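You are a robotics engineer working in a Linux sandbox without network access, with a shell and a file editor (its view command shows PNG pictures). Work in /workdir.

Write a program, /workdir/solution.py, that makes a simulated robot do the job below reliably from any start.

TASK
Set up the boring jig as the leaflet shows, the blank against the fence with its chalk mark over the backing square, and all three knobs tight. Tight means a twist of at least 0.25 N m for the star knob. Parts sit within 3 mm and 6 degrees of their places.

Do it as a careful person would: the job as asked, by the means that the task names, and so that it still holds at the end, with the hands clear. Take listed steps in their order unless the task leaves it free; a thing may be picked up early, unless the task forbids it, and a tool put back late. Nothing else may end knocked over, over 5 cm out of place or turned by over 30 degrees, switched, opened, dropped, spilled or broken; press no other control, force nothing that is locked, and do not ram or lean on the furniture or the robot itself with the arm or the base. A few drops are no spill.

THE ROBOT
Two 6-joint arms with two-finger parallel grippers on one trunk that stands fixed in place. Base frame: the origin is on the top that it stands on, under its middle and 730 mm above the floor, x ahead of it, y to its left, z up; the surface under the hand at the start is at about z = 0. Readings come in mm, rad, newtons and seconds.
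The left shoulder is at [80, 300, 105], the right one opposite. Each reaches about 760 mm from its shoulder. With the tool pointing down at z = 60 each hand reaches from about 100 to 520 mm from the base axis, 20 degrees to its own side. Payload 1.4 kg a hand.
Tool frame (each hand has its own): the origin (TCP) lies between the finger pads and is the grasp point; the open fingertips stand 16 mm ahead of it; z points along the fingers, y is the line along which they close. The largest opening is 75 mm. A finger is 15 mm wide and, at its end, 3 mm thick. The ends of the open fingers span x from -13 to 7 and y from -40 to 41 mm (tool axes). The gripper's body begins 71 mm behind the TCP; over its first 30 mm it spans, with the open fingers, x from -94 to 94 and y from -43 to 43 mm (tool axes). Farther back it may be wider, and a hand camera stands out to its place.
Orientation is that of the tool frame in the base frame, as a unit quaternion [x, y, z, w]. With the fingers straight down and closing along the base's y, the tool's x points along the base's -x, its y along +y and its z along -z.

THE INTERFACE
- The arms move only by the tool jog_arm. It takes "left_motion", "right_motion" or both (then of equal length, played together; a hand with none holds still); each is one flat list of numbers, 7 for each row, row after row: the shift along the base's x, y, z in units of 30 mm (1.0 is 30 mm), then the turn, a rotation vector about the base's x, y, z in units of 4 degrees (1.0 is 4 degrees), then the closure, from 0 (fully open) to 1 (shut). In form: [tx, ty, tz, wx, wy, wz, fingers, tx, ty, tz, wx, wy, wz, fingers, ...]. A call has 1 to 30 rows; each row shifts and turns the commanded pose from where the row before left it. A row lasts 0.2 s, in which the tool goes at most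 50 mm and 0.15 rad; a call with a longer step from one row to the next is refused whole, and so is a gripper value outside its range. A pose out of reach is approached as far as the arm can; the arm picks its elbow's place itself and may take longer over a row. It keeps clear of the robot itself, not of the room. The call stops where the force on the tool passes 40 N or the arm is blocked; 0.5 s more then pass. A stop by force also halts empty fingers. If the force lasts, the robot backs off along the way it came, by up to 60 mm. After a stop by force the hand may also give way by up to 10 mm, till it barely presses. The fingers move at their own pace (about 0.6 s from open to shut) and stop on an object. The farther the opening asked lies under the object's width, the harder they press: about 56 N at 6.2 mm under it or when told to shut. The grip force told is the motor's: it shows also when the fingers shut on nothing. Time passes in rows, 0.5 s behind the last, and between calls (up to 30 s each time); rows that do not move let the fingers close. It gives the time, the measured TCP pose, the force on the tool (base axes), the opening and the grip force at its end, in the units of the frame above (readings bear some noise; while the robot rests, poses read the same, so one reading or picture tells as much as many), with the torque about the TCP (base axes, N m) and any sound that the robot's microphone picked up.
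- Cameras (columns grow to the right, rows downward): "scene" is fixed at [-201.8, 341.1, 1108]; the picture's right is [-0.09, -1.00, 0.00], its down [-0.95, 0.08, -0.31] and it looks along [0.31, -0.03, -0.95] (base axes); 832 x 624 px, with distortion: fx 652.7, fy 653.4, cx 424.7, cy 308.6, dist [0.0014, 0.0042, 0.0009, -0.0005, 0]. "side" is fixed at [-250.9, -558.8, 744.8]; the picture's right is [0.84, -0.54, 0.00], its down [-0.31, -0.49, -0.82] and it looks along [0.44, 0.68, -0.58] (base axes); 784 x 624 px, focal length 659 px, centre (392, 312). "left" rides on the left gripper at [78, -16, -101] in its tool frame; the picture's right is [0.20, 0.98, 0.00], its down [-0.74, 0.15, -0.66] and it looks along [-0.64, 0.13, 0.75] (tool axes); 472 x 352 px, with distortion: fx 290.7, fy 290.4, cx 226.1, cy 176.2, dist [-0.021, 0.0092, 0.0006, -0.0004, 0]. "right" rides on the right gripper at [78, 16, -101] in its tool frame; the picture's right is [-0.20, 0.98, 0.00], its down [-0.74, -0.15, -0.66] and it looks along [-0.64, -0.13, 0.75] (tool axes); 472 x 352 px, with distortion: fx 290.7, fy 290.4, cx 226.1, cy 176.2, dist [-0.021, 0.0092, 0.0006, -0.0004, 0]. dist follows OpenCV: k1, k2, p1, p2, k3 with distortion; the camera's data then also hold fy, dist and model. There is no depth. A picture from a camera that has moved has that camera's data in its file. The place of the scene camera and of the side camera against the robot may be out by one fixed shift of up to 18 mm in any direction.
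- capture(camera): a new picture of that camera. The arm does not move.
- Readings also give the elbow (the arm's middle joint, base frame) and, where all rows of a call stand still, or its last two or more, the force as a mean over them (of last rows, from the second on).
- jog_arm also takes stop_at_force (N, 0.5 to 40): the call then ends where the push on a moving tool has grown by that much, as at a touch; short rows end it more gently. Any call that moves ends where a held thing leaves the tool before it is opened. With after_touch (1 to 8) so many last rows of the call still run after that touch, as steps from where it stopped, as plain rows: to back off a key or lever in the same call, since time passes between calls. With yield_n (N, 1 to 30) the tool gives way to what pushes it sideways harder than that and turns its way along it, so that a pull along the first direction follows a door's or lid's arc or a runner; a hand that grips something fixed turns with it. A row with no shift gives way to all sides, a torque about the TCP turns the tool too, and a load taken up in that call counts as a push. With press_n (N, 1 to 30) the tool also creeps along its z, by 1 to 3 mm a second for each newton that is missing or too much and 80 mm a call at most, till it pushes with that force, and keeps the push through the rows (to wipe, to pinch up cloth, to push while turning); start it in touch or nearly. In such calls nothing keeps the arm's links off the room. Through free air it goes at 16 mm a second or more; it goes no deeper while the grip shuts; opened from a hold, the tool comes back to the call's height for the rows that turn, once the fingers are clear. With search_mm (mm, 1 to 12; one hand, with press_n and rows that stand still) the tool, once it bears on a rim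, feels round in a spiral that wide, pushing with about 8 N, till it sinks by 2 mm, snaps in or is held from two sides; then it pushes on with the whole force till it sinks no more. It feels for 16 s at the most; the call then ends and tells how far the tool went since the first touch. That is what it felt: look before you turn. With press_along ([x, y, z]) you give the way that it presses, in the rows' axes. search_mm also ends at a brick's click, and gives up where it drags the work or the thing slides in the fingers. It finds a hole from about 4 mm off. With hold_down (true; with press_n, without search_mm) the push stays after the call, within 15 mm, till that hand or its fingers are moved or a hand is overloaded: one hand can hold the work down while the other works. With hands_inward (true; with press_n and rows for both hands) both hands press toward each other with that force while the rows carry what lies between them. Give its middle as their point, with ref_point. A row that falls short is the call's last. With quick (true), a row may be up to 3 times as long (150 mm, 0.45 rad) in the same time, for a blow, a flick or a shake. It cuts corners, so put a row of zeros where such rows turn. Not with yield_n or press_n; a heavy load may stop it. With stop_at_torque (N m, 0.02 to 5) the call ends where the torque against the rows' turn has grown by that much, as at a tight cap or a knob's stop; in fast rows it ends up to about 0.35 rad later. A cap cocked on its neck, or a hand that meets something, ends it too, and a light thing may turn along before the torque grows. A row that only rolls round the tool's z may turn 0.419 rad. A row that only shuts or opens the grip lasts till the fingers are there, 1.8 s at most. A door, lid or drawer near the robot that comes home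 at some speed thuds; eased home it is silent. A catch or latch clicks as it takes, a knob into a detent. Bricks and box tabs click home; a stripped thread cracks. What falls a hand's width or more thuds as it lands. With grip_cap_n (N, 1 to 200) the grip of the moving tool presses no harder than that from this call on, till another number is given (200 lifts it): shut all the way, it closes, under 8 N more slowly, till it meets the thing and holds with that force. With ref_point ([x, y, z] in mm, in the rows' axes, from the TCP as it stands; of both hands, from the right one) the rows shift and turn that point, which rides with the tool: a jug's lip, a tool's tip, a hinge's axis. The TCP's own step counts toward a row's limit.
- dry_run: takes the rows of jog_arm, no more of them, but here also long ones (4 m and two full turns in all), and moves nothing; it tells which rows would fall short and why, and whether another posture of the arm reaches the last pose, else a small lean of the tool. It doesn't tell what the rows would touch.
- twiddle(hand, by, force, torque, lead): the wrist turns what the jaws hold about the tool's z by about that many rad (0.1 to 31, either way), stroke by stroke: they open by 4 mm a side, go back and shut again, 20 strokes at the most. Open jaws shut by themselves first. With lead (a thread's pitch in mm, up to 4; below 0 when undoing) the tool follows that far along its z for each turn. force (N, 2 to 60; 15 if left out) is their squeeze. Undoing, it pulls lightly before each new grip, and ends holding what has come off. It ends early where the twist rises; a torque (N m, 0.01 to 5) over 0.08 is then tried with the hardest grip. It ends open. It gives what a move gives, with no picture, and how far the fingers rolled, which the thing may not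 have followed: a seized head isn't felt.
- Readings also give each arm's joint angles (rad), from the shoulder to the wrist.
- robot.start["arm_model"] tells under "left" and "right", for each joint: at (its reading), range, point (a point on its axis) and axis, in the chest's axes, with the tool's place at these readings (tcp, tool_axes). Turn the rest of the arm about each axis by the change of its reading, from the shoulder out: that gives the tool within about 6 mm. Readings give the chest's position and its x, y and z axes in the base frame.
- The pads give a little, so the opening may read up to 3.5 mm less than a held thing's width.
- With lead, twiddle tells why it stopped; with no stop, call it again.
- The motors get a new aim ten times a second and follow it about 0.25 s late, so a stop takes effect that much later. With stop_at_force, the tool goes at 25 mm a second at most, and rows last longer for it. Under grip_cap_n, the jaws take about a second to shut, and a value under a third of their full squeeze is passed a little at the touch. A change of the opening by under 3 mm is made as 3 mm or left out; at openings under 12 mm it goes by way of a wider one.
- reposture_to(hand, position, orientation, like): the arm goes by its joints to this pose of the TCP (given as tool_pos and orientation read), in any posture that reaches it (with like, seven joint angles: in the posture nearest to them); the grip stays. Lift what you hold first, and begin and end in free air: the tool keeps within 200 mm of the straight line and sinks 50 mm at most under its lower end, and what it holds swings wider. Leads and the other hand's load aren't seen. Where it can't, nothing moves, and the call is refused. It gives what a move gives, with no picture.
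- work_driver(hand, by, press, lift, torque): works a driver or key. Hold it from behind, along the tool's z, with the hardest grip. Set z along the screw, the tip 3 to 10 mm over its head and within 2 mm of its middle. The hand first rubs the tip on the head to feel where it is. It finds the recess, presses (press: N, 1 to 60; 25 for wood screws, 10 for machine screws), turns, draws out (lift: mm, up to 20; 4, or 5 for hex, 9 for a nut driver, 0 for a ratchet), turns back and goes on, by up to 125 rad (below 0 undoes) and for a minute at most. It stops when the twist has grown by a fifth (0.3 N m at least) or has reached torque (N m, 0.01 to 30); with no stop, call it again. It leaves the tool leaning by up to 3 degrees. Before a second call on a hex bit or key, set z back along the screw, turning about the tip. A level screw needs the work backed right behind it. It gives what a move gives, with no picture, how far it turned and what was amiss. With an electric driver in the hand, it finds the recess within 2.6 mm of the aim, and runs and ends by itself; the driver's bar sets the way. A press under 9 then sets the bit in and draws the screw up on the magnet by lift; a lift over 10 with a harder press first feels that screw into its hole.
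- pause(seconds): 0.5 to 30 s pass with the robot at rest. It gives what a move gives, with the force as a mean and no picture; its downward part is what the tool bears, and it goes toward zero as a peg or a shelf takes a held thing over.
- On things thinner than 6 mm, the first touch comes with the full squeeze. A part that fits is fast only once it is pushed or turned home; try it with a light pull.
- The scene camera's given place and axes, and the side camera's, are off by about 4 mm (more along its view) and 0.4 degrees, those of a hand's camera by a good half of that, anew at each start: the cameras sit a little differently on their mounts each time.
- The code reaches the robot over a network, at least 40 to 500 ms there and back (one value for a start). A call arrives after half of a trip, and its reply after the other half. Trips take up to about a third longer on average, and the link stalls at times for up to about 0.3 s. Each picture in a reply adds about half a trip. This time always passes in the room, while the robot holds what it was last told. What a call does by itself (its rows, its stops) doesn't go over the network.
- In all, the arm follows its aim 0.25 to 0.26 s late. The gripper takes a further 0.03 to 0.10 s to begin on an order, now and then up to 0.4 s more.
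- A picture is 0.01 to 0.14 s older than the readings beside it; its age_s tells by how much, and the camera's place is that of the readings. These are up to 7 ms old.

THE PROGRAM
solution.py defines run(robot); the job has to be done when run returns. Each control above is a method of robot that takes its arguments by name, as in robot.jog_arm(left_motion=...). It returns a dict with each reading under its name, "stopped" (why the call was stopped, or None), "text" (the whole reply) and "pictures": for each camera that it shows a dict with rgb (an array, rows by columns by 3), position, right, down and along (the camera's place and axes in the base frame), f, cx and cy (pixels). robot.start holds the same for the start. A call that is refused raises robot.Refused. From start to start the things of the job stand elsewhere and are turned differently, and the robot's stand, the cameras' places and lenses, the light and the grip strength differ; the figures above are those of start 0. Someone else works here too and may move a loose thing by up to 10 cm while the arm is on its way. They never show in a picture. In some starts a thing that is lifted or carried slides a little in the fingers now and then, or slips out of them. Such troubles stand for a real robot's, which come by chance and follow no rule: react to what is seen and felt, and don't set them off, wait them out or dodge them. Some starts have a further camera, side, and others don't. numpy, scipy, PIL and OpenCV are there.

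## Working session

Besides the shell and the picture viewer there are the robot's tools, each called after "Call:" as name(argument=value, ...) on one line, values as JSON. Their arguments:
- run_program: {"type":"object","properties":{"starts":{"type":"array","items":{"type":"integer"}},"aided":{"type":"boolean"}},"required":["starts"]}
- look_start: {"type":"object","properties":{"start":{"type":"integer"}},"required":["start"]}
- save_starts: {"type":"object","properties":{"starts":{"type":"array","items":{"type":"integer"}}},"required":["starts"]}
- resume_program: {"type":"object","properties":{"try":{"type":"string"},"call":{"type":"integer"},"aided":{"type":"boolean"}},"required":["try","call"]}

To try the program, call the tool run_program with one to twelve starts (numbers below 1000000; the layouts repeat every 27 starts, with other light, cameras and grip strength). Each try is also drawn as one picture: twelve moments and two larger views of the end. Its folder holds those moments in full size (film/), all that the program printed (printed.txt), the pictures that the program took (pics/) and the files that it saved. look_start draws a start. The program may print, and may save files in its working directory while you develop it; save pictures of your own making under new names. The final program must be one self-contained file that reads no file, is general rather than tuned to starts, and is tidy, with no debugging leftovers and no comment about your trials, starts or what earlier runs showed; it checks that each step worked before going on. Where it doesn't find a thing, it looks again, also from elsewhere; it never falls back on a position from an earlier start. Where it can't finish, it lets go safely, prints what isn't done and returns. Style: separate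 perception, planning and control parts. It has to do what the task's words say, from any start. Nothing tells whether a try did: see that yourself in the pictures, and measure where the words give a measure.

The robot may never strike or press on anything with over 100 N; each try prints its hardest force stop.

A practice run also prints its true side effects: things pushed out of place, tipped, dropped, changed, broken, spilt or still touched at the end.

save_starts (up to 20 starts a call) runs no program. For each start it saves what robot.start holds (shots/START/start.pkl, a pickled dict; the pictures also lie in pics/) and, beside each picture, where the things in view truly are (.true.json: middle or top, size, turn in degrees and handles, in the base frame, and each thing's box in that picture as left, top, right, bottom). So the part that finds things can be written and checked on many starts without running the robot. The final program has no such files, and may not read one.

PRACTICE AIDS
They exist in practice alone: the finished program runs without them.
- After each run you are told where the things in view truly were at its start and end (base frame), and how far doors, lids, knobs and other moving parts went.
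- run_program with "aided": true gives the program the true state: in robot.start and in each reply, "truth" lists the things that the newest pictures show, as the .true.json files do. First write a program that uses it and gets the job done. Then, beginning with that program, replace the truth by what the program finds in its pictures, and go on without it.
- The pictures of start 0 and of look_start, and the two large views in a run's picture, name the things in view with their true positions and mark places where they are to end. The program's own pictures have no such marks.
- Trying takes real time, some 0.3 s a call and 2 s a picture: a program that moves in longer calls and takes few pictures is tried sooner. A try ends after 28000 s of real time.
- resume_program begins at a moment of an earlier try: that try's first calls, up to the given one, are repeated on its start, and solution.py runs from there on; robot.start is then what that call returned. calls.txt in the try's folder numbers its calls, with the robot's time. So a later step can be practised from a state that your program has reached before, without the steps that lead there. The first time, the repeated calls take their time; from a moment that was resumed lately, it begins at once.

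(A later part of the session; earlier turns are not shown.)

```bash
cd /workdir && cat src/7_eyes.py
```

```text
# ======================================================================================
# Perception: keeping the world up to date
# ======================================================================================

STOCK = {BOARD: 1, FENCE: 1, BLANK: 1, HOLDER: 1, BAR: 1, SQUARE: 1, HEEL: 1, KNOB: 3, PIN: 2, WASHER: 2}
FACING_ROBOT = (-110 * DEG, -70 * DEG)


def yaw_of(T):
    return np.arctan2(T[1, 0], T[0, 0])


def levelled(T, z):
    return pose(rot_z(yaw_of(T)), (*T[:2, 3], z))


def resting(kind, leeway=30):
    """The prior of a thing at rest; a small thing's size in a picture tells its height too poorly to count."""
    return belief((.15, .15, leeway), (leeway, leeway, 0.15 if kind is WASHER else 1.5 if kind.shape.radius > 45 else 0.6))


def detect(view, kind, centre, radius, count, others=(), floor=0., rest=0, yaws=None, prior=None):
    """Sightings of a kind in one of its rests within a radius of a place, the best first."""
    found = []
    rest, prior = kind.rests[rest], resting(kind) if prior is None else prior
    for score, T in best_matches(view, kind, resting_poses(kind, rest, centre, floor, yaws), radius, count, others):
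        if score > 0.25:
            near = (yaw_of(T) - 0.12, yaw_of(T) + 0.12) if kind.shape.radius > 40 and kind is not BLANK else yaws
            poses = resting_poses(kind, rest, T[:3, 3], floor, near)
            starts = [best_matches(view, kind, poses, 4 * search_cell(kind) + 6, 1, others, by_colour)[0][1]
                      for by_colour in (1., 0.15)]  # a shadow can pass for a part of the thing by its colour
            starts = starts if np.abs(starts[0] - starts[1]).max() > 1e-6 else starts[:1]
            found.append(max((confirm(view, kind, T, prior, others) for T in starts), key=lambda seen: seen.merit))
    return sorted(found, key=lambda sighting: -sighting.merit)


class Eyes:
    """Takes pictures and keeps the world in step with them."""

    def __init__(self, robot, arms, world):
        self.robot, self.arms, self.world = robot, arms, world
        self.fixed_cameras = [name for name in ("scene", "side") if name in robot.start["pictures"]]
        self.corrections = {}
        self.bench_colours = {}

    def picture(self, camera):
        return self.robot.capture(camera=camera)["pictures"][camera]

    def balance(self, camera, view):
        big = [solid for thing in self.world.things if thing.kind.shape.radius > 45 for solid in thing.solids()[:1]]
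        colour = bench_colour(view, big + self.world.walls)
        if colour is not None:
            self.bench_colours[camera] = colour
        view.bench_colour = self.bench_colours.get(camera, log_colour(view.tone).mean((0, 1)))

    def hide_arm(self, view, arm):
        frames, margin = arm.model.frames(arm.joints), 4 if arm.model.calibrated else 12
        view.hide_balls(arm_balls(frames, arm.sign), margin)
        view.hide_solids([solid.moved(frames[6]) for solid in finger_solids(arm.opening) + [PALM]], margin + 4)

    def fixed_view(self, camera, picture=None):
        picture = picture or self.picture(camera)
        view = View(picture, self.corrections.get(camera, np.eye(4)) @ camera_pose(picture))
        for arm in self.arms:
            self.hide_arm(view, arm)
        view.hide_solids(STAND, 8)
        self.balance(camera, view)
        return view

    def shot(self, arm):
        picture = self.picture(arm.side)
        return Shot(picture, arm.joints, arm.opening, inverse(arm.read_pose) @ camera_pose(picture))

    def hand_view(self, arm, shot=None):
        shot = shot or self.shot(arm)
        tool = arm.model.tool(shot.joints)
        view = View(shot.picture, tool @ arm.model.mount)
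        view.hide_solids([solid.moved(tool) for solid in finger_solids(shot.opening) + [PALM]], 0.7)
        view.hide_solids(STAND, 0)
        self.balance(arm.side, view)
        return view

    def register(self, camera, view, seen):
        """Corrects a fixed camera's pose so that the base seen in it falls on the known base."""
        correction = self.world.base.T @ inverse(seen)
        self.corrections[camera] = correction @ self.corrections.get(camera, np.eye(4))
        view.T = correction @ view.T

    def base_in(self, view, near=None, radius=45):
        """The base as a fixed camera sees it, or None."""
        centre, radius = ((280, 150), (180, 600)) if near is None else (near[:3, 3], radius)
        found = detect(view, BASE, centre, radius, 5 if np.max(radius) > 50 else 1, self.world.fitted(), BASE_FEET,
                       yaws=FACING_ROBOT, prior=belief((.05, .05, 30), (30, 30, 10)))
        return found[0].T if found and found[0].merit > 0.6 and found[0].support > 0.45 else None

    def find_leaflet(self, views):
        base, others = self.world.base.T, self.world.base.solids()[:1]
        found = [sighting for view in views
                 for sighting in detect(view, LEAFLET, base[:3, 3] + (310, 0, 0), (80, 170), 4, others, LEAFLET_FOOT,
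                                        1, FACING_ROBOT, belief((.05, .05, 30), (30, 30, 1)))]
        best = max(found, key=lambda sighting: sighting.support * min(1, 0.5 + sighting.share), default=None)
        if best:
            log('leaflet', best.support, best.share, show(best.T))  #DEV
            self.world.things = [thing for thing in self.world.things if thing.kind is not LEAFLET]
            self.world.things.append(Thing(LEAFLET, best.T))

    def note(self, kind, sighting):
        """Enters a sighting as a new loose thing, or as news of one that was known there."""
        inner = np.ptp(kind.shape.corners[:, :2], axis=0).min()
        same = [thing for thing in self.world.things if thing.kind is kind and distance(thing.T, sighting.T) < 0.9 * inner]
        if any(thing.seat is not None or thing.merit > sighting.merit for thing in same):
            return
        thing = same[0] if same else Thing(kind, sighting.T)
        thing.T, thing.merit = sighting.T, sighting.merit
        self.world.things += [] if same else [thing]
        for spare in sorted(self.world.loose(kind), key=lambda thing: -thing.merit)[self.wanted(kind):]:
            self.world.forget(spare)
        self.world.forget_within(thing)

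    def wanted(self, kind):
        return STOCK[kind] - sum(thing.kind is kind and thing.seat is not None for thing in self.world.things)

    def missing(self):
        return [kind for kind in STOCK if len(self.world.loose(kind)) < self.wanted(kind)]

    def search_on(self, view, kind, floor, at, radius, count, rest=0, prior=None, sought=None):
        """Sightings of a kind on the top at one height; what is known for sure is not taken for it."""
        world = self.world
        ground = BASE if floor > COLLAR_TOP else BOARD if floor > 0 else None
        sure = [thing for thing in world.things if thing is not sought and (
            thing.seat is not None or (thing.kind not in (ground, HOLDER) and thing.merit > 0.8
                                       and thing.kind.shape.radius > kind.shape.radius))]
        others = [solid for thing in sure for solid in thing.solids() if thing.seat is None or solid.high[2] > floor + 2.5]
        if ground is BASE:
            view = view.without(world.jig())
        return [sighting for sighting in detect(view, kind, at, radius, count, others, floor, rest, prior=prior)
                if kind is BOARD or -3 < floor - world.floors(sighting.T[:3, 3], 5)[0] < 12
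                or floor == 0 and len(world.floors(sighting.T[:3, 3], -5)) == 1]

    def scan(self, view, kinds, centre=None, radius=(310, 480), thorough=False):
        """Looks all over a picture for things of some kinds; if thorough, in every rest and on every top."""
        world = self.world
        centre = world.base.T[:3, 3] + (0, 30, 0) if centre is None else centre
        for kind in kinds:
            boards = [board.T[:3, 3] for board in world.loose(BOARD)]
            places = [(0., centre, radius)] if thorough or kind is not WASHER else []
            places += [(COLLAR_TOP, at, 85) for at in boards if kind is WASHER]
            places += [(BOARD_TOP, at, 85) for at in boards if kind is KNOB or (thorough and kind.shape.radius < 70)]
            places += [(BASE_HEIGHT, world.base.T[:3, 3], (90, 150))] if thorough and kind not in (BOARD, HOLDER) else []
            for rest, place in itertools.product(range(len(kind.rests) if thorough else 1), places):
                for sighting in self.search_on(view, kind, *place, STOCK[kind] + 2, rest):
                    if sighting.merit > (0.6 if thorough else 0.45):
                        self.note(kind, sighting)

    def blockers(self, thing):
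        """The solids that may hide a thing's edges; the base hides what is sunk into it."""
        solids = [solid for other in self.world.things if other is not thing and other.kind is not BASE
                  and (other.kind is not WASHER or thing.kind is not FENCE) for solid in other.solids()]
        if thing.seat is not None and thing.kind in (SQUARE, PIN, HEEL):
            solids.append(self.world.base.solids()[0].moved(pose(at=-UP * 0.5)))
        return solids

    def jig_support(self, view, fit, hidden_by):
        """How well a picture bears out a fit of the base; small details count as much as its long edges."""
        world, move = self.world, fit.T @ inverse(self.world.base.T)
        parts = [(fit, 80)]
        for thing in world.jig():
            others = [solid.moved(move) for solid in self.blockers(thing)] + hidden_by
            shape, play = (BASE_DETAILS, 0.1) if thing is world.base else (thing.kind.shape, 0.3)
            if thing.kind not in (KNOB, WASHER):
                parts.append((fit_shape([view], shape, move @ thing.T, belief((.02,) * 3, (play,) * 3), others, (2, 2)),
                              120 if thing is world.base else 30))
        weights = [min(part.count, most) for part, most in parts]
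        return np.dot([part.support for part, _ in parts], weights) / max(sum(weights), 120)

    def track_base(self, view, hidden_by=()):
        """Fits the base in a hand camera's picture; it stays where it was unless a place nearby is clearly better."""
        world, hidden_by = self.world, list(hidden_by)
        level = levelled(world.base.T, BASE_HEIGHT)

        def fitted_from(start):
            others = [solid.moved(start @ inverse(level)) for solid in world.fitted()]
            others += world.solids(*world.jig()) + hidden_by
            fit = fit_shape([view], BASE.shape, start, belief((.4, .4, 2), (4, 4, 1.2)), others, (7, 5, 3, 2, 2),
                            levelled(start, BASE_HEIGHT))
            return self.jig_support(view, fit, hidden_by), fit

        support, fit = fitted_from(level)
        log('  base', support, fit.support, fit.count, np.r_[(fit.T - world.base.T)[:3, 3], np.degrees(turn_of(fit.T[:3, :3] @ rot_z(np.pi / 2)))])  #DEV
        for spread in (6, 13, 3):
            if spread == 3 or support < 0.55:
                starts = [shifted(levelled(fit.T, BASE_HEIGHT), (*shift, 0)) for shift in circle(spread, sides=8)]
                other = max(map(fitted_from, starts), key=lambda option: option[0])
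                if other[0] > support + 0.05:
                    support, fit = other
                    log('  or base', support, fit.support, fit.count, np.r_[(fit.T - world.base.T)[:3, 3], np.degrees(turn_of(fit.T[:3, :3] @ rot_z(np.pi / 2)))])  #DEV
        self.last = support  #DEV
        found = support > (0.33 if distance(fit.T, world.base.T) < 2.5 else 0.46)
        if found:
            world.set_base(fit.T)
        return found

    def first_base_fit(self, view, rough):
        """Fits the base in the picture of a hand whose pose is still in doubt."""
        base, others = self.world.base.T, self.world.fitted()
        prior = belief((4, 4, 10), (40, 40, 20))
        doubts = [(0, 0, 0)]
        if rough:
            doubts = itertools.product((0, -4 * DEG, 4 * DEG), (0, -4 * DEG, 4 * DEG), (0, -14, 14))
        fits, camera = [], view.T
        for roll, pitch, height in doubts:
            view.T = nudged(camera, np.array([roll, pitch, 0, 0, 0, height]))
            poses = resting_poses(BASE, BASE.rests[0], base[:3, 3], BASE_FEET, (yaw_of(base) - 0.1, yaw_of(base) + 0.1))
            T = best_matches(view, BASE, poses, 60 if rough else 24)[0][1]
            moved = [solid.moved(T @ inverse(base)) for solid in others]
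            fit = fit_shape([view], BASE.shape, T, prior, moved, (12, 9, 6, 4, 3, 2, 2))
            fits.append((view.T, fit))
            if fit.support > 0.62 and fit.count > 200:
                break
        return max(fits, key=lambda pair: pair[1].support * min(1, pair[1].count / 200))

    def calibrate(self, arm, shots):
        """Fits an arm's model to its pictures of the base; tells whether enough of them showed it."""
        world = self.world
        first = not any(other.model.calibrated for other in self.arms)
        start = levelled(world.base.T, BASE_HEIGHT)
        freedom = np.array([15, 15, 0.5 * DEG]) if first else np.array([0.5, 0.5, 0.1 * DEG])
        arm.model.mount = camera_mount(shots)
        sightings = {}
        for i in list(range(len(shots))) * 2:
            if i not in sightings:
                used, fit = self.first_base_fit(self.hand_view(arm, shots[i]), rough=len(sightings) < 3)
                log('  calibration view', i, fit.support, fit.count, show(fit.T))  #DEV
                if fit.support > 0.5 and fit.count > 100:
                    sightings[i] = (shots[i].joints, used, fit)
                    base, misses = arm.model.calibrate(list(sightings.values()), start, freedom)
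                    if len(sightings) > 2 and misses.max() > 6:
                        del sightings[list(sightings)[misses.argmax()]]
                        base, _ = arm.model.calibrate(list(sightings.values()), start, freedom)
                    world.set_base(base)
        keep('calibration_' + arm.side, [(q, used, fit.T, fit.information) for q, used, fit in sightings.values()], arm.model.mount, world.base.T)  #DEV
        correction = world.base.T @ inverse(start)
        for thing in world.things:
            if thing is not world.base and thing.seat is None:
                thing.T = correction @ thing.T
        self.corrections = {camera: correction @ T for camera, T in self.corrections.items()}
        arm.model.calibrated = len(sightings) >= 4
        return arm.model.calibrated

    def examine(self, view, thing, radius):
        """The best sighting of a loose thing near where it is thought to be, in any of its rests, or None."""
        kind, at = thing.kind, thing.T[:3, 3]
        floors = self.world.floors(at, radius)
        if kind is WASHER and BOARD_TOP in floors:
            floors = [COLLAR_TOP] + floors
        prior = belief((12, 12, 30), (30, 30, 2)) if kind is KNOB else resting(kind)
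        alike = [thing.T, thing.T @ pose(rot_z(np.pi))] if kind is BLANK else [thing.T]
        found = [confirm(view, kind, T, prior, self.world.fitted()) for T in alike]
        for rest in range(len(kind.rests)):
            for floor in floors:
                found += self.search_on(view, kind, floor, at, radius, 1 if radius < 40 else 2, rest, prior, thing)
            found.sort(key=lambda sighting: -sighting.merit - 0.1 * (abs(sighting.T[2, 3] - at[2]) < 4))
            if found and found[0].merit > 0.85 and found[0].support > 0.6:
                break
        log('  examine', kind.name, np.array([(s.merit, s.support, s.contrast) for s in found[:2]]).ravel(), np.r_[difference(nearest_alike(kind, found[0].T, thing.T), thing.T)[3:], np.degrees(difference(nearest_alike(kind, found[0].T, thing.T), thing.T)[:3])] if found else '')  #DEV
        best = found[0]
        if kind in (FENCE, BLANK, BAR):
            best = confirm(view, kind, slid_lengthwise(view, kind, best.T, thing.T, self.world.fitted()), prior, self.world.fitted())
            log('  slid', best.merit, best.support, best.contrast, best.share, (best.T - thing.T)[:3, 3])  #DEV
        return best if best.merit > 0.4 and best.support > (0.3 if best.contrast > 0.5 else 0.42) else None

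    def study(self, view, thing):
        """Updates a loose thing and its neighbours from a close view; tells whether the thing showed."""
        sighting = self.examine(view, thing, 18) or self.examine(view, thing, 110)
        snap(view, 'study', [(thing.kind.shape, sighting.T if sighting else thing.T)])  #DEV
        if sighting is None:
            return False
        thing.T = tidied(thing.kind, sighting.T)
        for other in self.world.things:
            if (other is not thing and other.seat is None and other.kind in STOCK
                    and min(solid.gap(apply(thing.T, thing.kind.points)).min() for solid in other.solids()) < 45):
                sighting = self.examine(view, other, 14)
                if sighting and sighting.support > 0.56:
                    stayed = in_place(nearest_alike(other.kind, sighting.T, other.T), other.T, 15, 15)
                    other.T = tidied(other.kind, sighting.T) if sighting.share > (0.3 if stayed else 0.75) else other.T
        return True

    def in_hand(self, view, arm):
        """Fits the held thing: close to where it was in the fingers, unless the picture shows that it has slid."""
        tool, shape = arm.tool, arm.load.kind.shape
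        expected, axes = tool @ arm.held, tool[:3, :3]
        view = view.without(self.world.jig(), [solid.moved(expected) for solid in shape.solids])
        fit = fit_shape([view], shape, expected, belief((.3, .5, .3), (.5, .3, .4), axes), reaches=(4, 3, 2, 2))
        log('  in hand', fit.support, fit.count, axes.T @ difference(fit.T, expected)[3:], np.degrees(axes.T @ difference(fit.T, expected)[:3]))  #DEV
        if fit.support > 0.58 and distance(fit.T, expected) < 1:
            return fit

        def worth(option):
            return option.support * min(1, option.count / max(fit.count, 1))

        starts = [tool @ nudged(arm.held, np.array([0, tilt * DEG, 0, dx, 0, dz]))
                  for dx, dz, tilt in itertools.product((0, -4, 4), (0, -3, 3, 7), (0, -7, 7, -16, 16))]
        slid = max((fit_shape([view], shape, start, belief((.4, 5, .4), (2, .3, 2), axes), reaches=(6, 4, 2.5, 2, 2))
                    for start in starts), key=lambda option: worth(option) - 0.3 * np.linalg.norm(difference(option.T, expected)[:3]))
        log('  or slid', slid.support, slid.count, axes.T @ difference(slid.T, expected)[3:], np.degrees(axes.T @ difference(slid.T, expected)[:3]))  #DEV
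        return slid if worth(slid) > fit.support + 0.13 else fit

    def seen_at(self, view, part):
        """A fit of a part at or near its seat, with no support if it is not there; None if the view cannot tell."""
        kind, others = part.kind, self.blockers(part)
        seated = fit_shape([view], kind.shape, part.T, belief((.3, .3, 2), (1, 1, .4)), others)
        if seated.count < 30:
            return None
        starts = [shifted(part.T, shift) for shift in ((0, 0, 0), (0, 0, 6), *raised(circle(5, sides=6), 2))]
        free = max((fit_shape([view], kind.shape, T, belief((4, 4, 10), (5, 5, 3)), others) for T in starts),
                   key=lambda fit: fit.support * min(1, fit.count / seated.count))
        free.T = nearest_alike(kind, free.T, part.T)
        log('  seen', kind.name, seated.support, seated.count, difference(seated.T, part.T)[3:], 'free', free.support, difference(free.T, part.T)[3:], np.degrees(difference(free.T, part.T)[:3]))  #DEV
        if (free.support > max(seated.support + 0.22, 0.55) and not in_place(free.T, part.T, 4.5, 5)
                and free.T[2, 3] > part.T[2, 3] - 2):
            return free
        return Fit(nearest_alike(kind, seated.T, part.T), seated.support if seated.support > 0.3 else 0.)
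```

```bash
cd /workdir && cat src/9_arm.py src/B_job.py
```

```text
# ======================================================================================
# Control: one arm
# ======================================================================================

class Trouble(Exception):
    """A step did not work out; it may be tried again."""


class Arm:
    """Moves one arm by true tool poses and keeps its latest readings."""
    SHAKE = np.array([.6, .5, -.5, .5, .5, .5]) * DEG

    def __init__(self, robot, side):
        self.robot, self.side, self.sign = robot, side, SIDES[side]
        self.model = ArmModel(self.sign)
        self.slack, self.swing = 0., robot.start[side + "_joint angles"][0]
        self.read(robot.start)
        self.aim = self.read_pose
        self.trim, self.lessons = np.zeros(6), 0
        self.asked_opening = FULL_OPENING
        self.load, self.held, self.width = None, None, 0.

    def read(self, reply):
        """Takes in a reply; the tool's position refines the joint angles, which come coarsely rounded."""
        self.posture = [float(angle) for angle in reply[self.side + "_joint angles"]]
        q = np.delete(self.posture, 2)
        slopes = position_slopes(q, self.sign)
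        miss = reply[self.side + "_tool_pos"] - link_frames(q, self.sign)[6][:3, 3]
        q = q + slopes.T @ np.linalg.solve(slopes @ slopes.T + 1e4 * np.eye(3), miss)
        self.read_pose = link_frames(q, self.sign)[6]
        play = self.model.SWING_PLAY
        self.slack, self.swing = np.clip(self.slack - (q[0] - self.swing), -play, play), q[0]
        self.joints = q + np.r_[self.slack, np.zeros(5)]
        self.opening = reply[self.side + "_opening"]
        self.force = np.array(reply[self.side + "_contact_force"])
        self.torque = np.array(reply[self.side + "_torque"])
        self.reply = reply  #DEV

    @property
    def tool(self):
        return self.model.tool(self.joints)

    @property
    def load_points(self):
        """Points on the held thing in the tool frame, or None."""
        return self.load and apply(self.held, self.load.kind.points)

    def hold(self, thing, T):
        """Notes that the fingers have closed on a thing, which lies at T in the tool frame."""
        self.load, self.held, self.width = thing, T, self.opening

    @property
    def aim_joints(self):
        q = solve_joints(self.aim, self.sign)
        return self.joints if q is None else q

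    def joints_for(self, T):
        q = self.model.joints_for(T)
        if q is None:
            raise Trouble("a pose is out of reach")
        return q

    def rows(self, path, opening):
        """The motion argument that leads from the present aim through joint poses, and the aim that it ends at."""
        rows, aim = [], self.aim
        for q in path:
            T = link_frames(q, self.sign)[6]
            step, aim = difference(T, aim), T
            rows += [*step[3:] / 30, *step[:3] / (4 * DEG), 1 - opening / FULL_OPENING]
        return {self.side + "_motion": [float(value) for value in rows]}, aim

    def may_reach(self, above, q, opening):
        """Asks the robot whether its guard lets the arm come down to a pose."""
        over = np.r_[above[0], 0, 1.6, 1.45, np.pi / 2, above[5]]
        path = np.vstack([np.linspace(self.aim_joints, over, 5)[1:], np.linspace(over, above, 4)[1:],
                          np.linspace(above, q + (q - above) * 0.1, 3)[1:]])
        answer = self.robot.dry_run(**self.rows(path, opening)[0])
        log('    dry run', answer["text"][:90])  #DEV
        return f" {len(path)} (" not in answer["text"]

    def play(self, path, **options):
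        """Sends the arm through joint poses, one to a row; tells whether it ran to the end."""
        for first in range(0, len(path), 30):
            part, start = path[first:first + 30], self.aim_joints
            motion, aim = self.rows(part, self.asked_opening)
            try:
                reply = self.robot.jog_arm(**motion, **options)
            except self.robot.Refused as refusal:
                raise Trouble(f"a move was refused ({refusal})") from refusal
            self.read(reply)
            done = not reply["stopped"] and distance(aim, self.read_pose) < 25
            if done:
                self.aim = aim
            elif "measured one" in (reply["stopped"] or ""):
                self.aim = self.read_pose
            else:  # the aim has stayed on the path, as far along it as the arm got
                trail = np.vstack([np.linspace(a, b, 10) for a, b in zip([start, *part], part)])
                q = min(trail, key=lambda q: np.linalg.norm(q - self.trim - self.joints))
                self.aim = link_frames(q, self.sign)[6]
            if not done: log('   stopped:', reply["stopped"], distance(aim, self.read_pose), self.force)  #DEV
            if self.load and self.opening < self.width - 6:
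                raise Trouble(f"the {self.load.kind.name} has slipped")
            if not done:
                return False
        return True

    def arrive(self, path):
        """Plays a path and ends it with a fading shake, so that friction and play leave the joints at their aims."""
        done = self.play(path[:-1] + [path[-1] + self.SHAKE * (-1) ** k * (1 - k / 6) for k in range(7)])
        self.slack, self.joints = 0., np.r_[self.swing, self.joints[1:]]
        return done

    def travel(self, waypoints):
        """Moves through joint waypoints in free air."""
        path, start = [], self.aim_joints
        for q in waypoints:
            q = q + self.trim
            probes = [link_frames(start + (q - start) * k / 8, self.sign)[6] for k in range(9)]
            steps = np.array([difference(b, a) for a, b in zip(probes, probes[1:])])
            longest = max(np.linalg.norm(steps[:, 3:], axis=1).max() / 34,
                          np.linalg.norm(steps[:, :3], axis=1).max() / 0.115)
            path += list(np.linspace(start, q, int(8 * longest) + 2)[1:])
            start = q
        if not self.arrive(path):
            self.rest()
            raise Trouble("the arm was stopped on its way")
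        log('    travel', len(path), (self.aim - self.read_pose)[:3, 3])  #DEV
        self.lessons = 0
        self.learn(waypoints[-1])

    def learn(self, goal):
        """Trims the aims by what the joints are short of a goal in free air, more warily each time."""
        if distance(self.aim, self.read_pose) > 12:
            self.trim, self.lessons = np.zeros(6), 0
            self.rest()
        else:
            change = (goal - self.joints) * max(1 / (self.lessons + 1.6), 0.25)
            self.trim = np.clip(self.trim + np.clip(change, -0.6 * DEG, 0.6 * DEG), -1.5 * DEG, 1.5 * DEG)
            self.lessons += 1

    def rest(self):
        """Commands the pose that the arm is in, so that the aim is known again."""
        log('   adrift', (self.aim - self.read_pose)[:3, 3], self.force)  #DEV
        self.aim = self.read_pose
        with contextlib.suppress(self.robot.Refused):
            self.read(self.robot.reposture_to(
                hand=self.side, position=self.aim[:3, 3].tolist(), like=self.posture,
                orientation=Rotation.from_matrix(self.aim[:3, :3]).as_quat().tolist()))
            log('   rested', (self.aim - self.read_pose)[:3, 3])  #DEV

    def aims(self, poses):
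        return [self.joints_for(T) + self.trim for T in poses]

    def line(self, T, pace):
        """The joint aims along a straight line from where the tool is to T."""
        start = self.tool
        step = difference(T, start)
        count = int(max(np.linalg.norm(step[3:]) / pace, np.linalg.norm(step[:3]) / 0.1)) + 1
        return self.aims(nudged(start, step * k / count) for k in range(1, count + 1))

    def glide(self, T, pace=10., **options):
        """Moves the tool along a straight line; tells whether it ran to the end."""
        return self.play(self.line(T, pace), **options)

    def ease(self, T, pace=10.):
        return self.arrive(self.line(T, pace))

    def settle(self, T, tolerance=0.7, tries=3):
        """Brings the tool to T in free air."""
        for _ in range(tries):
            self.ease(T)
            miss = (T - self.tool)[:3, 3]
            log('    settle', miss, np.degrees(self.trim))  #DEV
            self.learn(self.joints_for(T))
            if np.linalg.norm(miss * (1, 1, 0.5)) < tolerance:
                break

    def creep(self, T, tolerance=1.3):
        """Brings the tool to T and makes up what it is short by plain steps, which friction keeps from overshooting."""
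        self.ease(T)
        aim = T
        for _ in range(3):
            miss = (T - self.tool)[:3, 3]
            log('    creep', miss, self.force)  #DEV
            if np.linalg.norm(miss) < tolerance:
                break
            aim = shifted(aim, np.clip(miss, -2.5, 2.5))
            self.play(self.aims([aim]))

    def lifts_freely(self):
        """Pulls upward lightly; tells whether the hand rose, and stops pulling if it did not."""
        before = self.tool
        self.glide(shifted(before, UP * 7), 4)
        log('    pull', (self.tool - before)[:3, 3], self.force, self.torque[2], self.opening)  #DEV
        if (self.tool - before)[2, 3] > 2.7:
            return True
        self.glide(before)
        return False

    def grip(self, opening):
        if opening != self.asked_opening:
            self.asked_opening = float(np.clip(opening, 0, FULL_OPENING))
            self.play([self.aim_joints])
# ======================================================================================
# Control: the job
# ======================================================================================

class Job:
    """Works through the leaflet."""
    ATTEMPTS = 7

    def __init__(self, robot):
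        self.hands = Hands(robot)
        self.world, self.eyes, self.planner = self.hands.world, self.hands.eyes, self.hands.planner
        self.steps = leaflet_steps()
        self.parts = {}  # by step, the part that was last brought to it
        self.done = 0

    def first_views(self):
        """The views of the fixed cameras that show the base; if none does, the arms are moved out of their way."""
        eyes, world = self.eyes, self.world
        for choice in (None, 0, 6):
            for arm in self.hands.arms if choice is not None else ():
                self.hands.park(arm, choice)
            views = []
            for camera in eyes.fixed_cameras:
                view = eyes.fixed_view(camera, self.hands.robot.start["pictures"][camera] if choice is None else None)
                seen = eyes.base_in(view, world.base and world.base.T)
                if seen is not None:
                    if world.base is None:
                        world.set_base(levelled(seen, BASE_HEIGHT))
                    eyes.register(camera, view, seen)
                    views.append(view)
            if views:
                return views
        raise Trouble("the base is not to be seen")

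    def survey(self):
        """Finds the base, the leaflet and all parts, and calibrates the nearer arm."""
        eyes, world = self.eyes, self.world
        views = self.first_views()
        eyes.find_leaflet(views)
        for view in views:
            eyes.scan(view, eyes.missing())
        arm = min(self.hands.arms, key=lambda arm: np.linalg.norm(shoulder(arm.sign) - world.base.T[:3, 3] - (0, 60, 0)))
        self.persist(self.hands.prepare, arm)
        for view, _, _ in itertools.islice(self.outlooks(), len(views)):
            eyes.scan(view, STOCK)
        self.search([kind for kind in STOCK if kind is not HOLDER])
        log('survey', [(t.kind.name[-5:], *t.T[:3, 3].astype(int).tolist(), round(float(t.merit), 2)) for t in world.things], [k.name for k in eyes.missing()])  #DEV

    def outlooks(self):
        """Views in which to seek, as (view, middle, radius): of the fixed cameras first, then of the hands."""
        base = self.world.base.T[:3, 3]
        for choice in (0, 6):
            for arm in self.hands.arms:
                if abs(shoulder(arm.sign)[1] - base[1]) < 520:
                    with contextlib.suppress(Trouble):
                        self.hands.park(arm, choice)
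            for camera in self.eyes.corrections:
                yield self.eyes.fixed_view(camera), None, (310, 480)
        for x, y in ((-190, 0), (-190, -170), (-190, 170), (0, 260), (190, 260), (160, 0), (0, 0), (0, -280),
                     (160, -280), (-190, -340), (-190, 340), (0, 420)):
            with contextlib.suppress(Trouble):
                for view in itertools.islice(self.hands.views_of(base + (x, y, -BASE_HEIGHT)), 1):
                    yield view, base + (x, y, 0), 150

    def search(self, kinds):
        """Looks from one place after another until none of the kinds is missing."""
        def lacking():
            return [kind for kind in self.eyes.missing() if kind in kinds]

        for view, middle, radius in self.outlooks() if lacking() else ():
            self.eyes.scan(view, self.eyes.missing(), middle, radius)
            self.eyes.scan(view, lacking(), middle, radius, thorough=True)
            snap(view, 'search', [(t.kind.shape, t.T) for t in self.world.things])  #DEV
            log('  search', [kind.name for kind in lacking()])  #DEV
            if not lacking():
                return

    def choose(self, kind):
        """The loose thing of a kind that promises the least trouble."""
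        if not self.world.loose(kind):
            self.search([kind])
        if not self.world.loose(kind):
            raise Trouble(f"no {kind.name} is to be seen")
        thing = max(self.world.loose(kind), key=lambda thing: thing.T[2, 2] + thing.merit / 10 - 0.4 * thing.attempts)
        thing.attempts += 1
        return thing

    def bring(self, step):
        """Takes a part to its seat, by way of pushes and stopovers if one grasp does not do; gives the arm that did it."""
        hands = self.hands
        thing = self.parts[step] = self.choose(step.kind)
        for _ in range(8):
            hands.inspect(thing)
            move = self.planner.next_move(thing, step) or self.planner.haul(thing)
            if move is None:
                raise Trouble(f"no grasp reaches the {step.kind.name}")
            log(' plan', move.arm.side, *((move.grasp.pitch, move.cost, move.opening, move.step is step, move.depth, move.stop[:3, 3]) if isinstance(move, Plan) else ('haul', move.shift)))  #DEV
            if hands.prepare(move.arm):
                continue
            if isinstance(move, Push):
                hands.push(thing, move)
                continue
            hands.carry(thing, move, to_seat=move.step is step)
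            if thing.seat is not None:
                return move.arm
        raise Trouble(f"the {step.kind.name} does not get to its place")

    def fit(self, step):
        """Does what is left of a step, and checks it by the twist of a knob or else by sight."""
        part = self.parts.get(step)
        if step.kind is BLANK and part and part.seat is None and in_place(part.T, self.world.base.T @ step.seat, 14, 8):
            part.seat = inverse(self.world.base.T) @ levelled(part.T, BASE_HEIGHT + step.seat[2, 3])
        arm = self.bring(step) if part is None or part.seat is None else self.planner.nearest_arm(part)
        part = self.parts[step]
        if step.kind is KNOB:
            return self.hands.tighten(part, step.seat)
        if step.kind is BLANK:
            arm = self.hands.push_home(part, step.seat)
        self.hands.check(arm, part)

    def persist(self, action, subject):
        """Does something, anew after a trouble."""
        for attempts_left in reversed(range(self.ATTEMPTS)):
            try:
                return action(subject)
            except Trouble as trouble:
                log('TROUBLE', trouble)  #DEV
                if not attempts_left:
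                    raise
                print(f"Trying again: {trouble}.")

    def work(self):
        if self.world.base is None:  #DEV
            self.survey()  #DEV
        #FINAL self.survey()
        for step in self.steps[self.done:]:
            if self.done in (SKIP(self) if callable(SKIP) else SKIP):  #DEV
                self.done += 1  #DEV
                continue  #DEV
            checkpoint(self.hands, done=self.done)  #DEV
            log('STEP', step.name)  #DEV
            self.planner.shunned.clear()
            self.persist(self.fit, step)
            self.done += 1

    def clear_hands(self):
        for arm in self.hands.arms:
            with contextlib.suppress(Trouble):
                self.hands.open_wide(arm)
                if arm.model.calibrated:
                    self.hands.park(arm)


def run(robot):
    job = Job(robot)
    try:
        job.work()
        print("The jig is set up.")
    except Trouble as trouble:
        print(f"Stopped: {trouble}. Not done: {', '.join(step.name for step in job.steps[job.done:])}.")
    finally:
        job.clear_hands()
```

```bash
cd /workdir && cat src/A_skills.py
```

```text
# ======================================================================================
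# Control: going and looking
# ======================================================================================

class Scout:
    """Moves the arms through free air and looks at things."""

    def __init__(self, robot):
        self.robot = robot
        self.world = World()
        self.arms = [Arm(robot, side) for side in SIDES]
        self.eyes = Eyes(robot, self.arms, self.world)
        self.planner = Planner(self.arms, self.world)
        for arm in self.arms:
            arm.model.mount = inverse(arm.read_pose) @ camera_pose(robot.start["pictures"][arm.side])

    def route(self, arm, goal):
        return self.planner.route(arm, goal, max(arm.opening, arm.asked_opening), arm.load_points)

    def go(self, arm, goal):
        """Travels to a joint pose; the other arm makes way if it has to."""
        path = self.route(arm, goal) if self.planner.apart(arm, goal) > 40 else None
        if path is None:
            self.park(self.planner.other(arm))
            path = self.route(arm, goal)
        if path is None or self.planner.apart(arm, goal) < 15:
            raise Trouble("there is no free way for the arm")
        arm.travel(path)

    def park(self, arm, choice=0):
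        poses = self.planner.parking(arm)
        for goal in poses[choice:] + poses[:choice]:
            if np.abs(goal - arm.joints).max() < 0.05:
                return
            path = self.route(arm, goal)
            if path:
                return arm.travel(path)

    def open_wide(self, arm):
        """Opens the fingers fully, after rising as far as it takes for them to have room."""
        if arm.asked_opening < FULL_OPENING:
            rise = self.planner.headroom(arm)
            if rise:
                arm.glide(shifted(arm.tool, UP * rise))
            arm.grip(FULL_OPENING)

    def view_from(self, arm, tool):
        """Takes the open hand to a pose and gives its camera's view."""
        self.open_wide(arm)
        self.go(arm, arm.joints_for(tool))
        return self.eyes.hand_view(arm)

    def prepare(self, arm):
        """Calibrates an arm before its first work; tells whether that was needed."""
        if arm.model.calibrated:
            return False
        self.open_wide(arm)
        shots = []
        for goal in self.planner.calibration_poses(arm):
            with contextlib.suppress(Trouble):
                self.go(arm, goal)
                shots.append(self.eyes.shot(arm))
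        if not shots or not self.eyes.calibrate(arm, shots):
            raise Trouble(f"the {arm.side} hand's camera did not find the base")
        return True

    def views_of(self, point, subject=None):
        """Hand camera views of a point from one viewpoint after another, each unlike those before it."""
        def effort(arm):
            return np.linalg.norm(point[:2] - shoulder(arm.sign)[:2]) + (0 if arm.model.calibrated else 300)

        for arm in sorted(self.arms, key=effort):
            if arm.load is None and effort(arm) < 700 and next(self.planner.viewpoints(arm, point, left_out=[subject]), None):
                self.prepare(arm)
                self.open_wide(arm)
                tried = []
                for _, goal in self.planner.viewpoints(arm, point, left_out=[subject]):
                    eye = arm.model.tool(goal) @ arm.model.mount
                    if len(tried) < 4 and all(distance(eye, other) > 70 for other in tried):
                        tried.append(eye)
                        with contextlib.suppress(Trouble):
                            self.go(arm, goal)
                            yield self.eyes.hand_view(arm)

    def inspect(self, thing):
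        """Looks closely at a loose thing; if no hand's camera gets a view of it, that is left to the hand that comes for it."""
        views = 0
        for view in itertools.islice(self.views_of(thing.T[:3, 3], thing), 2):
            views += 1
            if self.eyes.study(view, thing):
                return
        if views:
            self.world.forget(thing)
            raise Trouble(f"the {thing.kind.name} is not where it was")

    def find_base(self, arm):
        """Seeks the base anew with the fixed cameras."""
        self.park(arm)
        for camera in self.eyes.corrections:
            seen = self.eyes.base_in(self.eyes.fixed_view(camera), self.world.base.T, 130)
            log('  find base', camera, None if seen is None else difference(seen, self.world.base.T))  #DEV
            if seen is not None:
                return self.world.set_base(levelled(seen, BASE_HEIGHT))
        raise Trouble("the base is not to be seen")

    def check(self, arm, part):
        """Makes sure by sight that a part is in its seat; if it is not, it counts as loose again."""
        doubts = []
        for view in itertools.islice(itertools.chain([self.eyes.hand_view(arm)], self.views_of(part.T[:3, 3], part)), 3):
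            seen = self.eyes.seen_at(view, part) if self.eyes.track_base(view) else None
            snap(view, 'check', [(part.kind.shape, part.T)] + ([(part.kind.shape, seen.T)] if seen else []), self.eyes.blockers(part))  #DEV
            if seen and seen.support and in_place(seen.T, part.T):
                return
            doubts += [seen] if seen else []
        if len(doubts) > 1:
            part.T, part.seat = max(doubts, key=lambda seen: seen.support).T, None
            raise Trouble(f"the {part.kind.name} is not in its seat")


# ======================================================================================
# Control: handling things
# ======================================================================================

# Where to try a part that does not go in at once, round by round:
# shifted along and across the fingers' faces, and turned by so many mm at its ends.
PECKS = (((0, 0, 0), (0, 0, 0), (.9, 0, 0), (-.9, 0, 0)),
         ((0, 0, 0), (0, .9, 0), (0, -.9, 0), (0, 0, 1), (0, 0, -1), (1.7, 0, 0), (-1.7, 0, 0)),
         ((0, 0, 0), (1, 1, 0), (-1, -1, 0), (1, -1, 0), (-1, 1, 0)),
         ((0, 0, 0), (2.6, 0, 0), (-2.6, 0, 0), (0, 1.7, 0), (0, -1.7, 0), (0, 0, 1.8), (0, 0, -1.8)))
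PRESS = 7  # how far the soft arm aims beyond what it is to touch


class Hands(Scout):
    """Takes, puts, pushes and screws."""

    # ---- taking

    def come_over(self, arm, thing, tool, rise):
        """Brings the open hand over a tool pose at a thing and looks; gives that pose for where the thing then is."""
        before = thing.T
        self.planner.shunned.append(tool)
        view = self.view_from(arm, shifted(tool, UP * rise))
        if thing.seat is not None:
            if not self.eyes.track_base(view):
                self.find_base(arm)
                raise Trouble("the base does not show clearly")
        elif not self.eyes.study(view, thing):
            raise Trouble(f"the {thing.kind.name} is not under the hand")
        thing.T = nearest_alike(thing.kind, thing.T, before)
        if not in_place(thing.T, before, 12, 15):
            self.planner.shunned.pop()
            raise Trouble(f"the {thing.kind.name} has moved")
        return thing.T @ inverse(before) @ tool

    def come_down(self, arm, tool, rise, opening):
        """Lowers the fingers to a tool pose."""
        arm.grip(opening)
        arm.settle(shifted(tool, UP * rise * 0.6), 1, 2)
        arm.creep(tool)
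        if distance(arm.tool, tool) > 3.5:
            arm.glide(shifted(tool, UP * rise))
            raise Trouble("the fingers met something on their way down")

    def take(self, thing, plan):
        arm, grasp = plan.arm, plan.grasp
        rise = pick_rise(thing, thing.T @ grasp.T)
        tool = self.come_over(arm, thing, thing.T @ grasp.T, rise)
        self.come_down(arm, tool, rise, plan.opening)
        held = inverse(arm.tool) @ thing.T
        arm.grip(0)
        log('    gripped', arm.opening, grasp.width, arm.reply[arm.side + '_grip_force'])  #DEV
        if not -6.5 < arm.opening - grasp.width < 4.5:
            self.withdraw(arm, plan.opening, rise)
            raise Trouble(f"the fingers did not close on the {thing.kind.name}")
        self.planner.shunned.pop()
        self.world.forget(thing)
        arm.hold(thing, shifted(held, (0, inverse(grasp.T)[1, 3] - held[1, 3], 0)))
        arm.glide(shifted(tool, UP * rise))

    def withdraw(self, arm, opening, rise):
        """Opens a little, rises clear and opens fully."""
        arm.grip(opening)
        arm.glide(shifted(arm.tool, UP * rise))
        self.open_wide(arm)

    # ---- putting

    def goal(self, plan, nudge=offset()):
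        """The tool pose that brings the held thing to its stop, or to an offset from that."""
        base = self.world.base.T
        return base @ nudged(plan.stop, nudge) @ inverse(plan.arm.held)

    def sight(self, plan, closely):
        """Looks at the base and, if closely, at how the thing lies in the fingers; tells whether the base showed."""
        arm = plan.arm
        kind, view = arm.load.kind, self.eyes.hand_view(arm)
        arm.load.T = arm.tool @ arm.held
        found = not plan.step.touch or self.eyes.track_base(view, arm.load.solids())
        if closely:
            fit = self.eyes.in_hand(view, arm)
            if fit.support > 0.3:
                arm.held = nearest_alike(kind, inverse(arm.tool) @ fit.T, arm.held)
        snap(view, 'sight' if found else 'lost', [(kind.shape, arm.tool @ arm.held), (BASE.shape, self.world.base.T)], self.world.fitted())  #DEV
        return found

    def hover(self, plan):
        """Brings the held thing over its place and looks, anew if the place turns out to be elsewhere."""
        arm, rise = plan.arm, UP * (plan.depth + LOOK_RISE)
        for _ in range(3):
            above = shifted(self.goal(plan), rise)
            if not in_place(arm.tool, above, 8, 8):
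                self.go(arm, arm.joints_for(above))
            checkpoint(self, plan=plan)  #DEV
            if not self.sight(plan, closely=True):
                self.find_base(arm)
            elif distance(shifted(self.goal(plan), rise), above) < 14:
                return
        raise Trouble(f"the place of the {arm.load.kind.name} does not show clearly")

    def above_touch(self, plan):
        """How far the held thing is above the height at which it can first touch."""
        return (plan.arm.tool - self.goal(plan))[2, 3] - plan.depth

    def take_as_touching(self, plan):
        """Moves the held thing along the camera's line of sight, which pictures leave open, so that it just touches."""
        arm = plan.arm
        ray = arm.tool[:3, :3] @ (arm.model.mount - arm.held)[:3, 3]
        arm.held = inverse(arm.tool) @ shifted(arm.tool @ arm.held, -ray * (self.above_touch(plan) + 0.2) / ray[2])

    def gauge(self, plan):
        """Sets the held thing down just beside its place, to learn by touch how it lies in the fingers."""
        arm, goal = plan.arm, self.goal(plan)
        beside = shifted(goal, UP * plan.depth + goal[:3, 1] * np.copysign(6, -goal[:3, 1] @ self.world.base.T[:3, 1]))
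        arm.ease(shifted(beside, UP * 6))
        for press in (PRESS - 1, PRESS + 4):
            arm.ease(shifted(beside, -UP * press), 4)
            log('    gauge', (arm.tool - beside)[:3, 3], arm.force)  #DEV
            if self.above_touch(plan) > 3 - press:
                self.take_as_touching(plan)
                break
        arm.glide(shifted(arm.tool, UP * 5))

    def enter(self, plan, spots, gauged):
        """Pecks at one spot after another until the held thing sinks in or its thread takes; tells whether it did."""
        arm = plan.arm
        for i, spot in enumerate(spots):
            def touch():
                goal = self.goal(plan, offset(yaw=spot[2] / plan.step.kind.shape.radius / DEG))
                return shifted(goal, spot[0] * np.cross(goal[:3, 1], UP) + spot[1] * goal[:3, 1] + UP * plan.depth)

            arm.settle(shifted(touch(), UP * 3.5), 0.6 if i else 1.5, 2)
            if not i:
                self.sight(plan, closely=False)
                if np.abs(arm.tool - touch())[:2, 3].max() > 0.5:
                    arm.settle(shifted(touch(), UP * 3.5), 0.6, 2)
            arm.ease(shifted(touch(), -UP * PRESS), 4)
            log('    peck', spot, (arm.tool - touch())[:3, 3], arm.force)  #DEV
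            if gauged and self.above_touch(plan) > 0.6:
                self.take_as_touching(plan)
            elif plan.step.kind is KNOB:
                arm.play(arm.aims(swung(shifted(touch(), -UP * 4), (self.world.base.T @ plan.stop)[:3, 3], angle)
                                  for angle in np.linspace(0, plan.step.onward[-1][2], 13)[1:]), stop_at_torque=0.35)
                if not arm.lifts_freely():
                    return True
                continue
            elif self.above_touch(plan) < -min(2.5, plan.step.touch - plan.step.leeway):
                return True
            arm.glide(shifted(arm.tool, UP * 4))
        return False

    def lower(self, plan):
        """Lowers a thing that has entered its place; tells whether it came near enough to its seat."""
        arm, goal = plan.arm, self.goal(plan)
        for _ in range(int(plan.depth / 8) + 3):
            before = (arm.tool - goal)[2, 3]
            if before < 0.6:
                break
            arm.ease(shifted(goal, UP * max(before - 9, -3)), 4)
            log('    lower', (arm.tool - goal)[:3, 3], arm.force)  #DEV
            if before - (arm.tool - goal)[2, 3] < min(2.5, 0.25 * before):
                break
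        return self.above_touch(plan) + plan.step.touch < plan.step.leeway

    def let_go(self, arm, seat=None):
        """Leaves the held thing where it is, fitted at a seat or else loose."""
        thing, arm.load = arm.load, None
        thing.T, thing.seat = arm.tool @ arm.held if seat is None else self.world.base.T @ seat, seat
        self.world.things.append(thing)
        arm.glide(shifted(arm.tool, UP * 0.5))
        self.withdraw(arm, max(arm.width + 1.5, arm.opening + 1.5) + RELEASE, pick_rise(thing, arm.tool))

    def lay_down(self, plan):
        """Sets the held thing down loose at the plan's stop."""
        thing = plan.arm.load
        self.hover(plan)
        self.lower(plan)
        self.let_go(plan.arm)
        thing.T = pose((self.world.base.T @ plan.step.seat)[:3, :3], thing.T[:3, 3])

    def put(self, plan):
        """Brings the held thing to its seat, a knob onto the start of its thread, and lets go."""
        arm, step, kind = plan.arm, plan.step, plan.step.kind
        gauged = kind.shape.radius < 60
        self.planner.shunned.append(self.goal(plan))
        for spots in PECKS:
            self.hover(plan)
            if gauged:
                self.gauge(plan)
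            if self.enter(plan, spots, gauged) and (kind is KNOB or self.lower(plan)):
                break
            arm.ease(shifted(arm.tool, UP * (LOOK_RISE - self.above_touch(plan))))
        else:
            raise Trouble(f"the {kind.name} does not go into its place")
        self.planner.shunned.pop()
        if kind is KNOB:  # under a twist, the fingers come to lie on two lobes each
            closing = self.world.base.T[:3, :3].T @ arm.tool[:3, 1]
            yaw = np.arctan2(-closing[0], closing[1]) + (30 * DEG if arm.opening > 39 else 0)
            return self.let_go(arm, pose(rot_z(yaw), plan.stop[:3, 3]))
        last = offset()
        for last in step.onward:
            arm.glide(self.goal(plan, last), 2.5)
            log('    onward', difference(arm.tool, self.goal(plan, last))[3:], arm.force)  #DEV
        if kind is PIN:  # pushed outward, the pins leave the blank the most room
            arm.ease(self.goal(plan, offset(x=2.5 * np.sign(plan.stop[0, 3]), z=self.above_touch(plan) + plan.depth)))
        end = nudged(plan.stop, last)
        self.let_go(arm, shifted(end, UP * (step.seat - end)[2, 3]))

    def free_hand(self, plan):
        """After a trouble: lays down what the hand still holds, or notes about where it fell."""
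        arm, thing = plan.arm, plan.arm.load
        with contextlib.suppress(Trouble):
            arm.width = arm.opening
            if arm.opening > 1 and arm.lifts_freely():
                arm.glide(shifted(arm.tool, UP * np.clip(LOOK_RISE - self.above_touch(plan), 0, 55)))
                return self.lay_down(self.planner.way_back(plan))
        if arm.load:
            with contextlib.suppress(Trouble):
                at = (arm.tool @ arm.held)[:3, 3]
                fall = apply(arm.tool @ arm.held, thing.kind.points)[:, 2].min() - self.world.floors(at)[0]
                if arm.opening > 1:
                    arm.glide(shifted(arm.tool, -UP * (fall + 2)), stop_at_force=10)
                else:
                    arm.held = inverse(arm.tool) @ shifted(arm.tool @ arm.held, -UP * fall)
            self.let_go(arm)

    def carry(self, thing, plan, to_seat):
        """Takes a thing and puts it in its seat or lays it down; come what may, the hand ends empty."""
        try:
            self.take(thing, plan)
            self.put(plan) if to_seat else self.lay_down(plan)
        finally:
            if plan.arm.load:
                log('FREE HAND', plan.arm.opening, repr(sys.exc_info()[1]))  #DEV
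                self.free_hand(plan)

    # ---- pushing and screwing

    def push(self, thing, push, beyond=0):
        """Pushes a thing with shut fingers; aiming beyond the end of its way presses it against what stops it."""
        arm, before = push.arm, thing.T
        start = self.come_over(arm, thing, push.start, PUSH_RISE)
        shift = (thing.T @ inverse(before))[:3, :3] @ push.shift
        try:
            self.come_down(arm, start, PUSH_RISE, 0)
            arm.glide(shifted(start, shift + unit(shift) * (PUSH_GAP + beyond)), 3)
            log('    pushed', (arm.tool - start)[:3, 3] @ unit(shift) - PUSH_GAP - np.linalg.norm(shift), arm.force)  #DEV
            thing.T = shifted(thing.T, shift)
            self.planner.shunned.pop()
            arm.glide(shifted(arm.tool, -unit(shift) * 7))
            arm.glide(shifted(arm.tool, UP * PUSH_RISE))
        finally:
            self.open_wide(arm)

    def push_home(self, part, seat):
        """Pushes a part on the base against the fence; gives the arm that did it."""
        shift = self.world.base.T[:3, 1] * max((seat - part.seat)[1, 3], 1)
        while True:
            push = self.planner.push(part, shift, asides=(0, 10, 20))
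            if push is None:
                raise Trouble(f"the fingers have no room to push the {part.kind.name}")
            if not self.prepare(push.arm):
                break
        self.push(part, push, beyond=6)
        part.seat, part.T = seat, self.world.base.T @ seat
        return push.arm

    def tighten(self, knob, seat):
        """Runs a knob that is on its thread down to the seat and tightens it."""
        while True:
            wrench = self.planner.wrench(knob)
            if wrench is None:
                raise Trouble("the wrist has no room to turn the star knob")
            arm, grasp, span = wrench
            if not self.prepare(arm):
                break
        log(' wrench', arm.side, grasp.pitch, np.degrees(span))  #DEV
        rise = pick_rise(knob, knob.T @ grasp.T)
        tool = self.come_over(arm, knob, knob.T @ grasp.T, rise)
        self.come_down(arm, tool, rise, KNOB_OPENING)
        screwing = Screwing(arm, tool, knob.T[:3, 3], span, (knob.seat - seat)[2, 3])
        try:
            screwing.finish()
        finally:
            knob.seat = nudged(knob.seat, offset(z=-screwing.sunk(screwing.turned), yaw=screwing.angle / DEG))
            knob.T = self.world.base.T @ knob.seat
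            self.withdraw(arm, KNOB_OPENING, rise)


class Screwing:
    """Turns a knob down its stud stroke by stroke; angles count from the pose in which it is first gripped."""
    LOBE = 60 * DEG
    TIGHT = 0.6  # N m as read; the wrist's own friction makes up about 0.15 of it

    def __init__(self, arm, tool, centre, span, length):
        self.arm, self.tool, self.centre, self.length = arm, tool, centre, length
        self.low, self.high = span
        self.angle = self.turned = 0.

    def sunk(self, turned):
        return min(turned / (2 * np.pi) * THREAD_PITCH, self.length)

    def swing(self, angle, holding, **options):
        """Turns the hand to an angle; tells whether it got there."""
        steps = np.linspace(0, angle - self.angle, int(abs(angle - self.angle) / 0.135) + 2)[1:]
        poses = [shifted(swung(self.tool, self.centre, self.angle + step), -UP * self.sunk(self.turned - holding * step))
                 for step in steps]
        done = self.arm.play(self.arm.aims(poses), **options)
        if not done:
            angle += turn_of(self.arm.tool[:3, :3] @ poses[-1][:3, :3].T)[2]
            angle += 2 * np.pi * (angle < self.low - 0.2)
        self.turned += holding * (self.angle - angle)
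        self.angle = angle
        log('    swing', done, np.degrees(angle), self.turned / 2 / np.pi, (self.arm.tool - self.tool)[:3, 3], self.arm.torque[2], self.arm.opening)  #DEV
        return done

    def grip(self):
        """Goes back by whole lobes as far as the wrist can, and grips."""
        self.arm.grip(KNOB_OPENING)
        lobes = (self.high - self.angle + 0.02) // self.LOBE
        if lobes > 0 and not self.swing(self.angle + lobes * self.LOBE, False):
            raise Trouble("the hand was stopped on its way round the star knob")
        if distance(self.arm.aim, self.arm.read_pose) > 7:
            self.arm.rest()
            self.swing(self.angle, False)
        self.arm.grip(0)
        if not 33 < self.arm.opening < 44:
            raise Trouble("the fingers did not close on the star knob")

    def finish(self):
        """Runs the knob down in long strokes until the twist rises, then tightens it in short steps."""
        self.grip()
        snug, twists = False, [0.]
        while self.turned < 2 * np.pi * (self.length / THREAD_PITCH + 3):
            if self.angle - self.low < 9 * DEG:
                self.grip()
            if snug:
                self.swing(self.angle - 7 * DEG, True)
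                twists.append(self.arm.torque[2])
                if twists[-1] > self.TIGHT and twists[-2] > 0.7 * self.TIGHT:
                    return self.swing(self.angle + 4 * DEG, True)
                snug = len(twists) < 6 or max(twists[-3:]) > 0.3
            else:
                snug, twists = not self.swing(self.low, True, stop_at_torque=0.3), [0.]
        raise Trouble("the star knob does not get tight")
```

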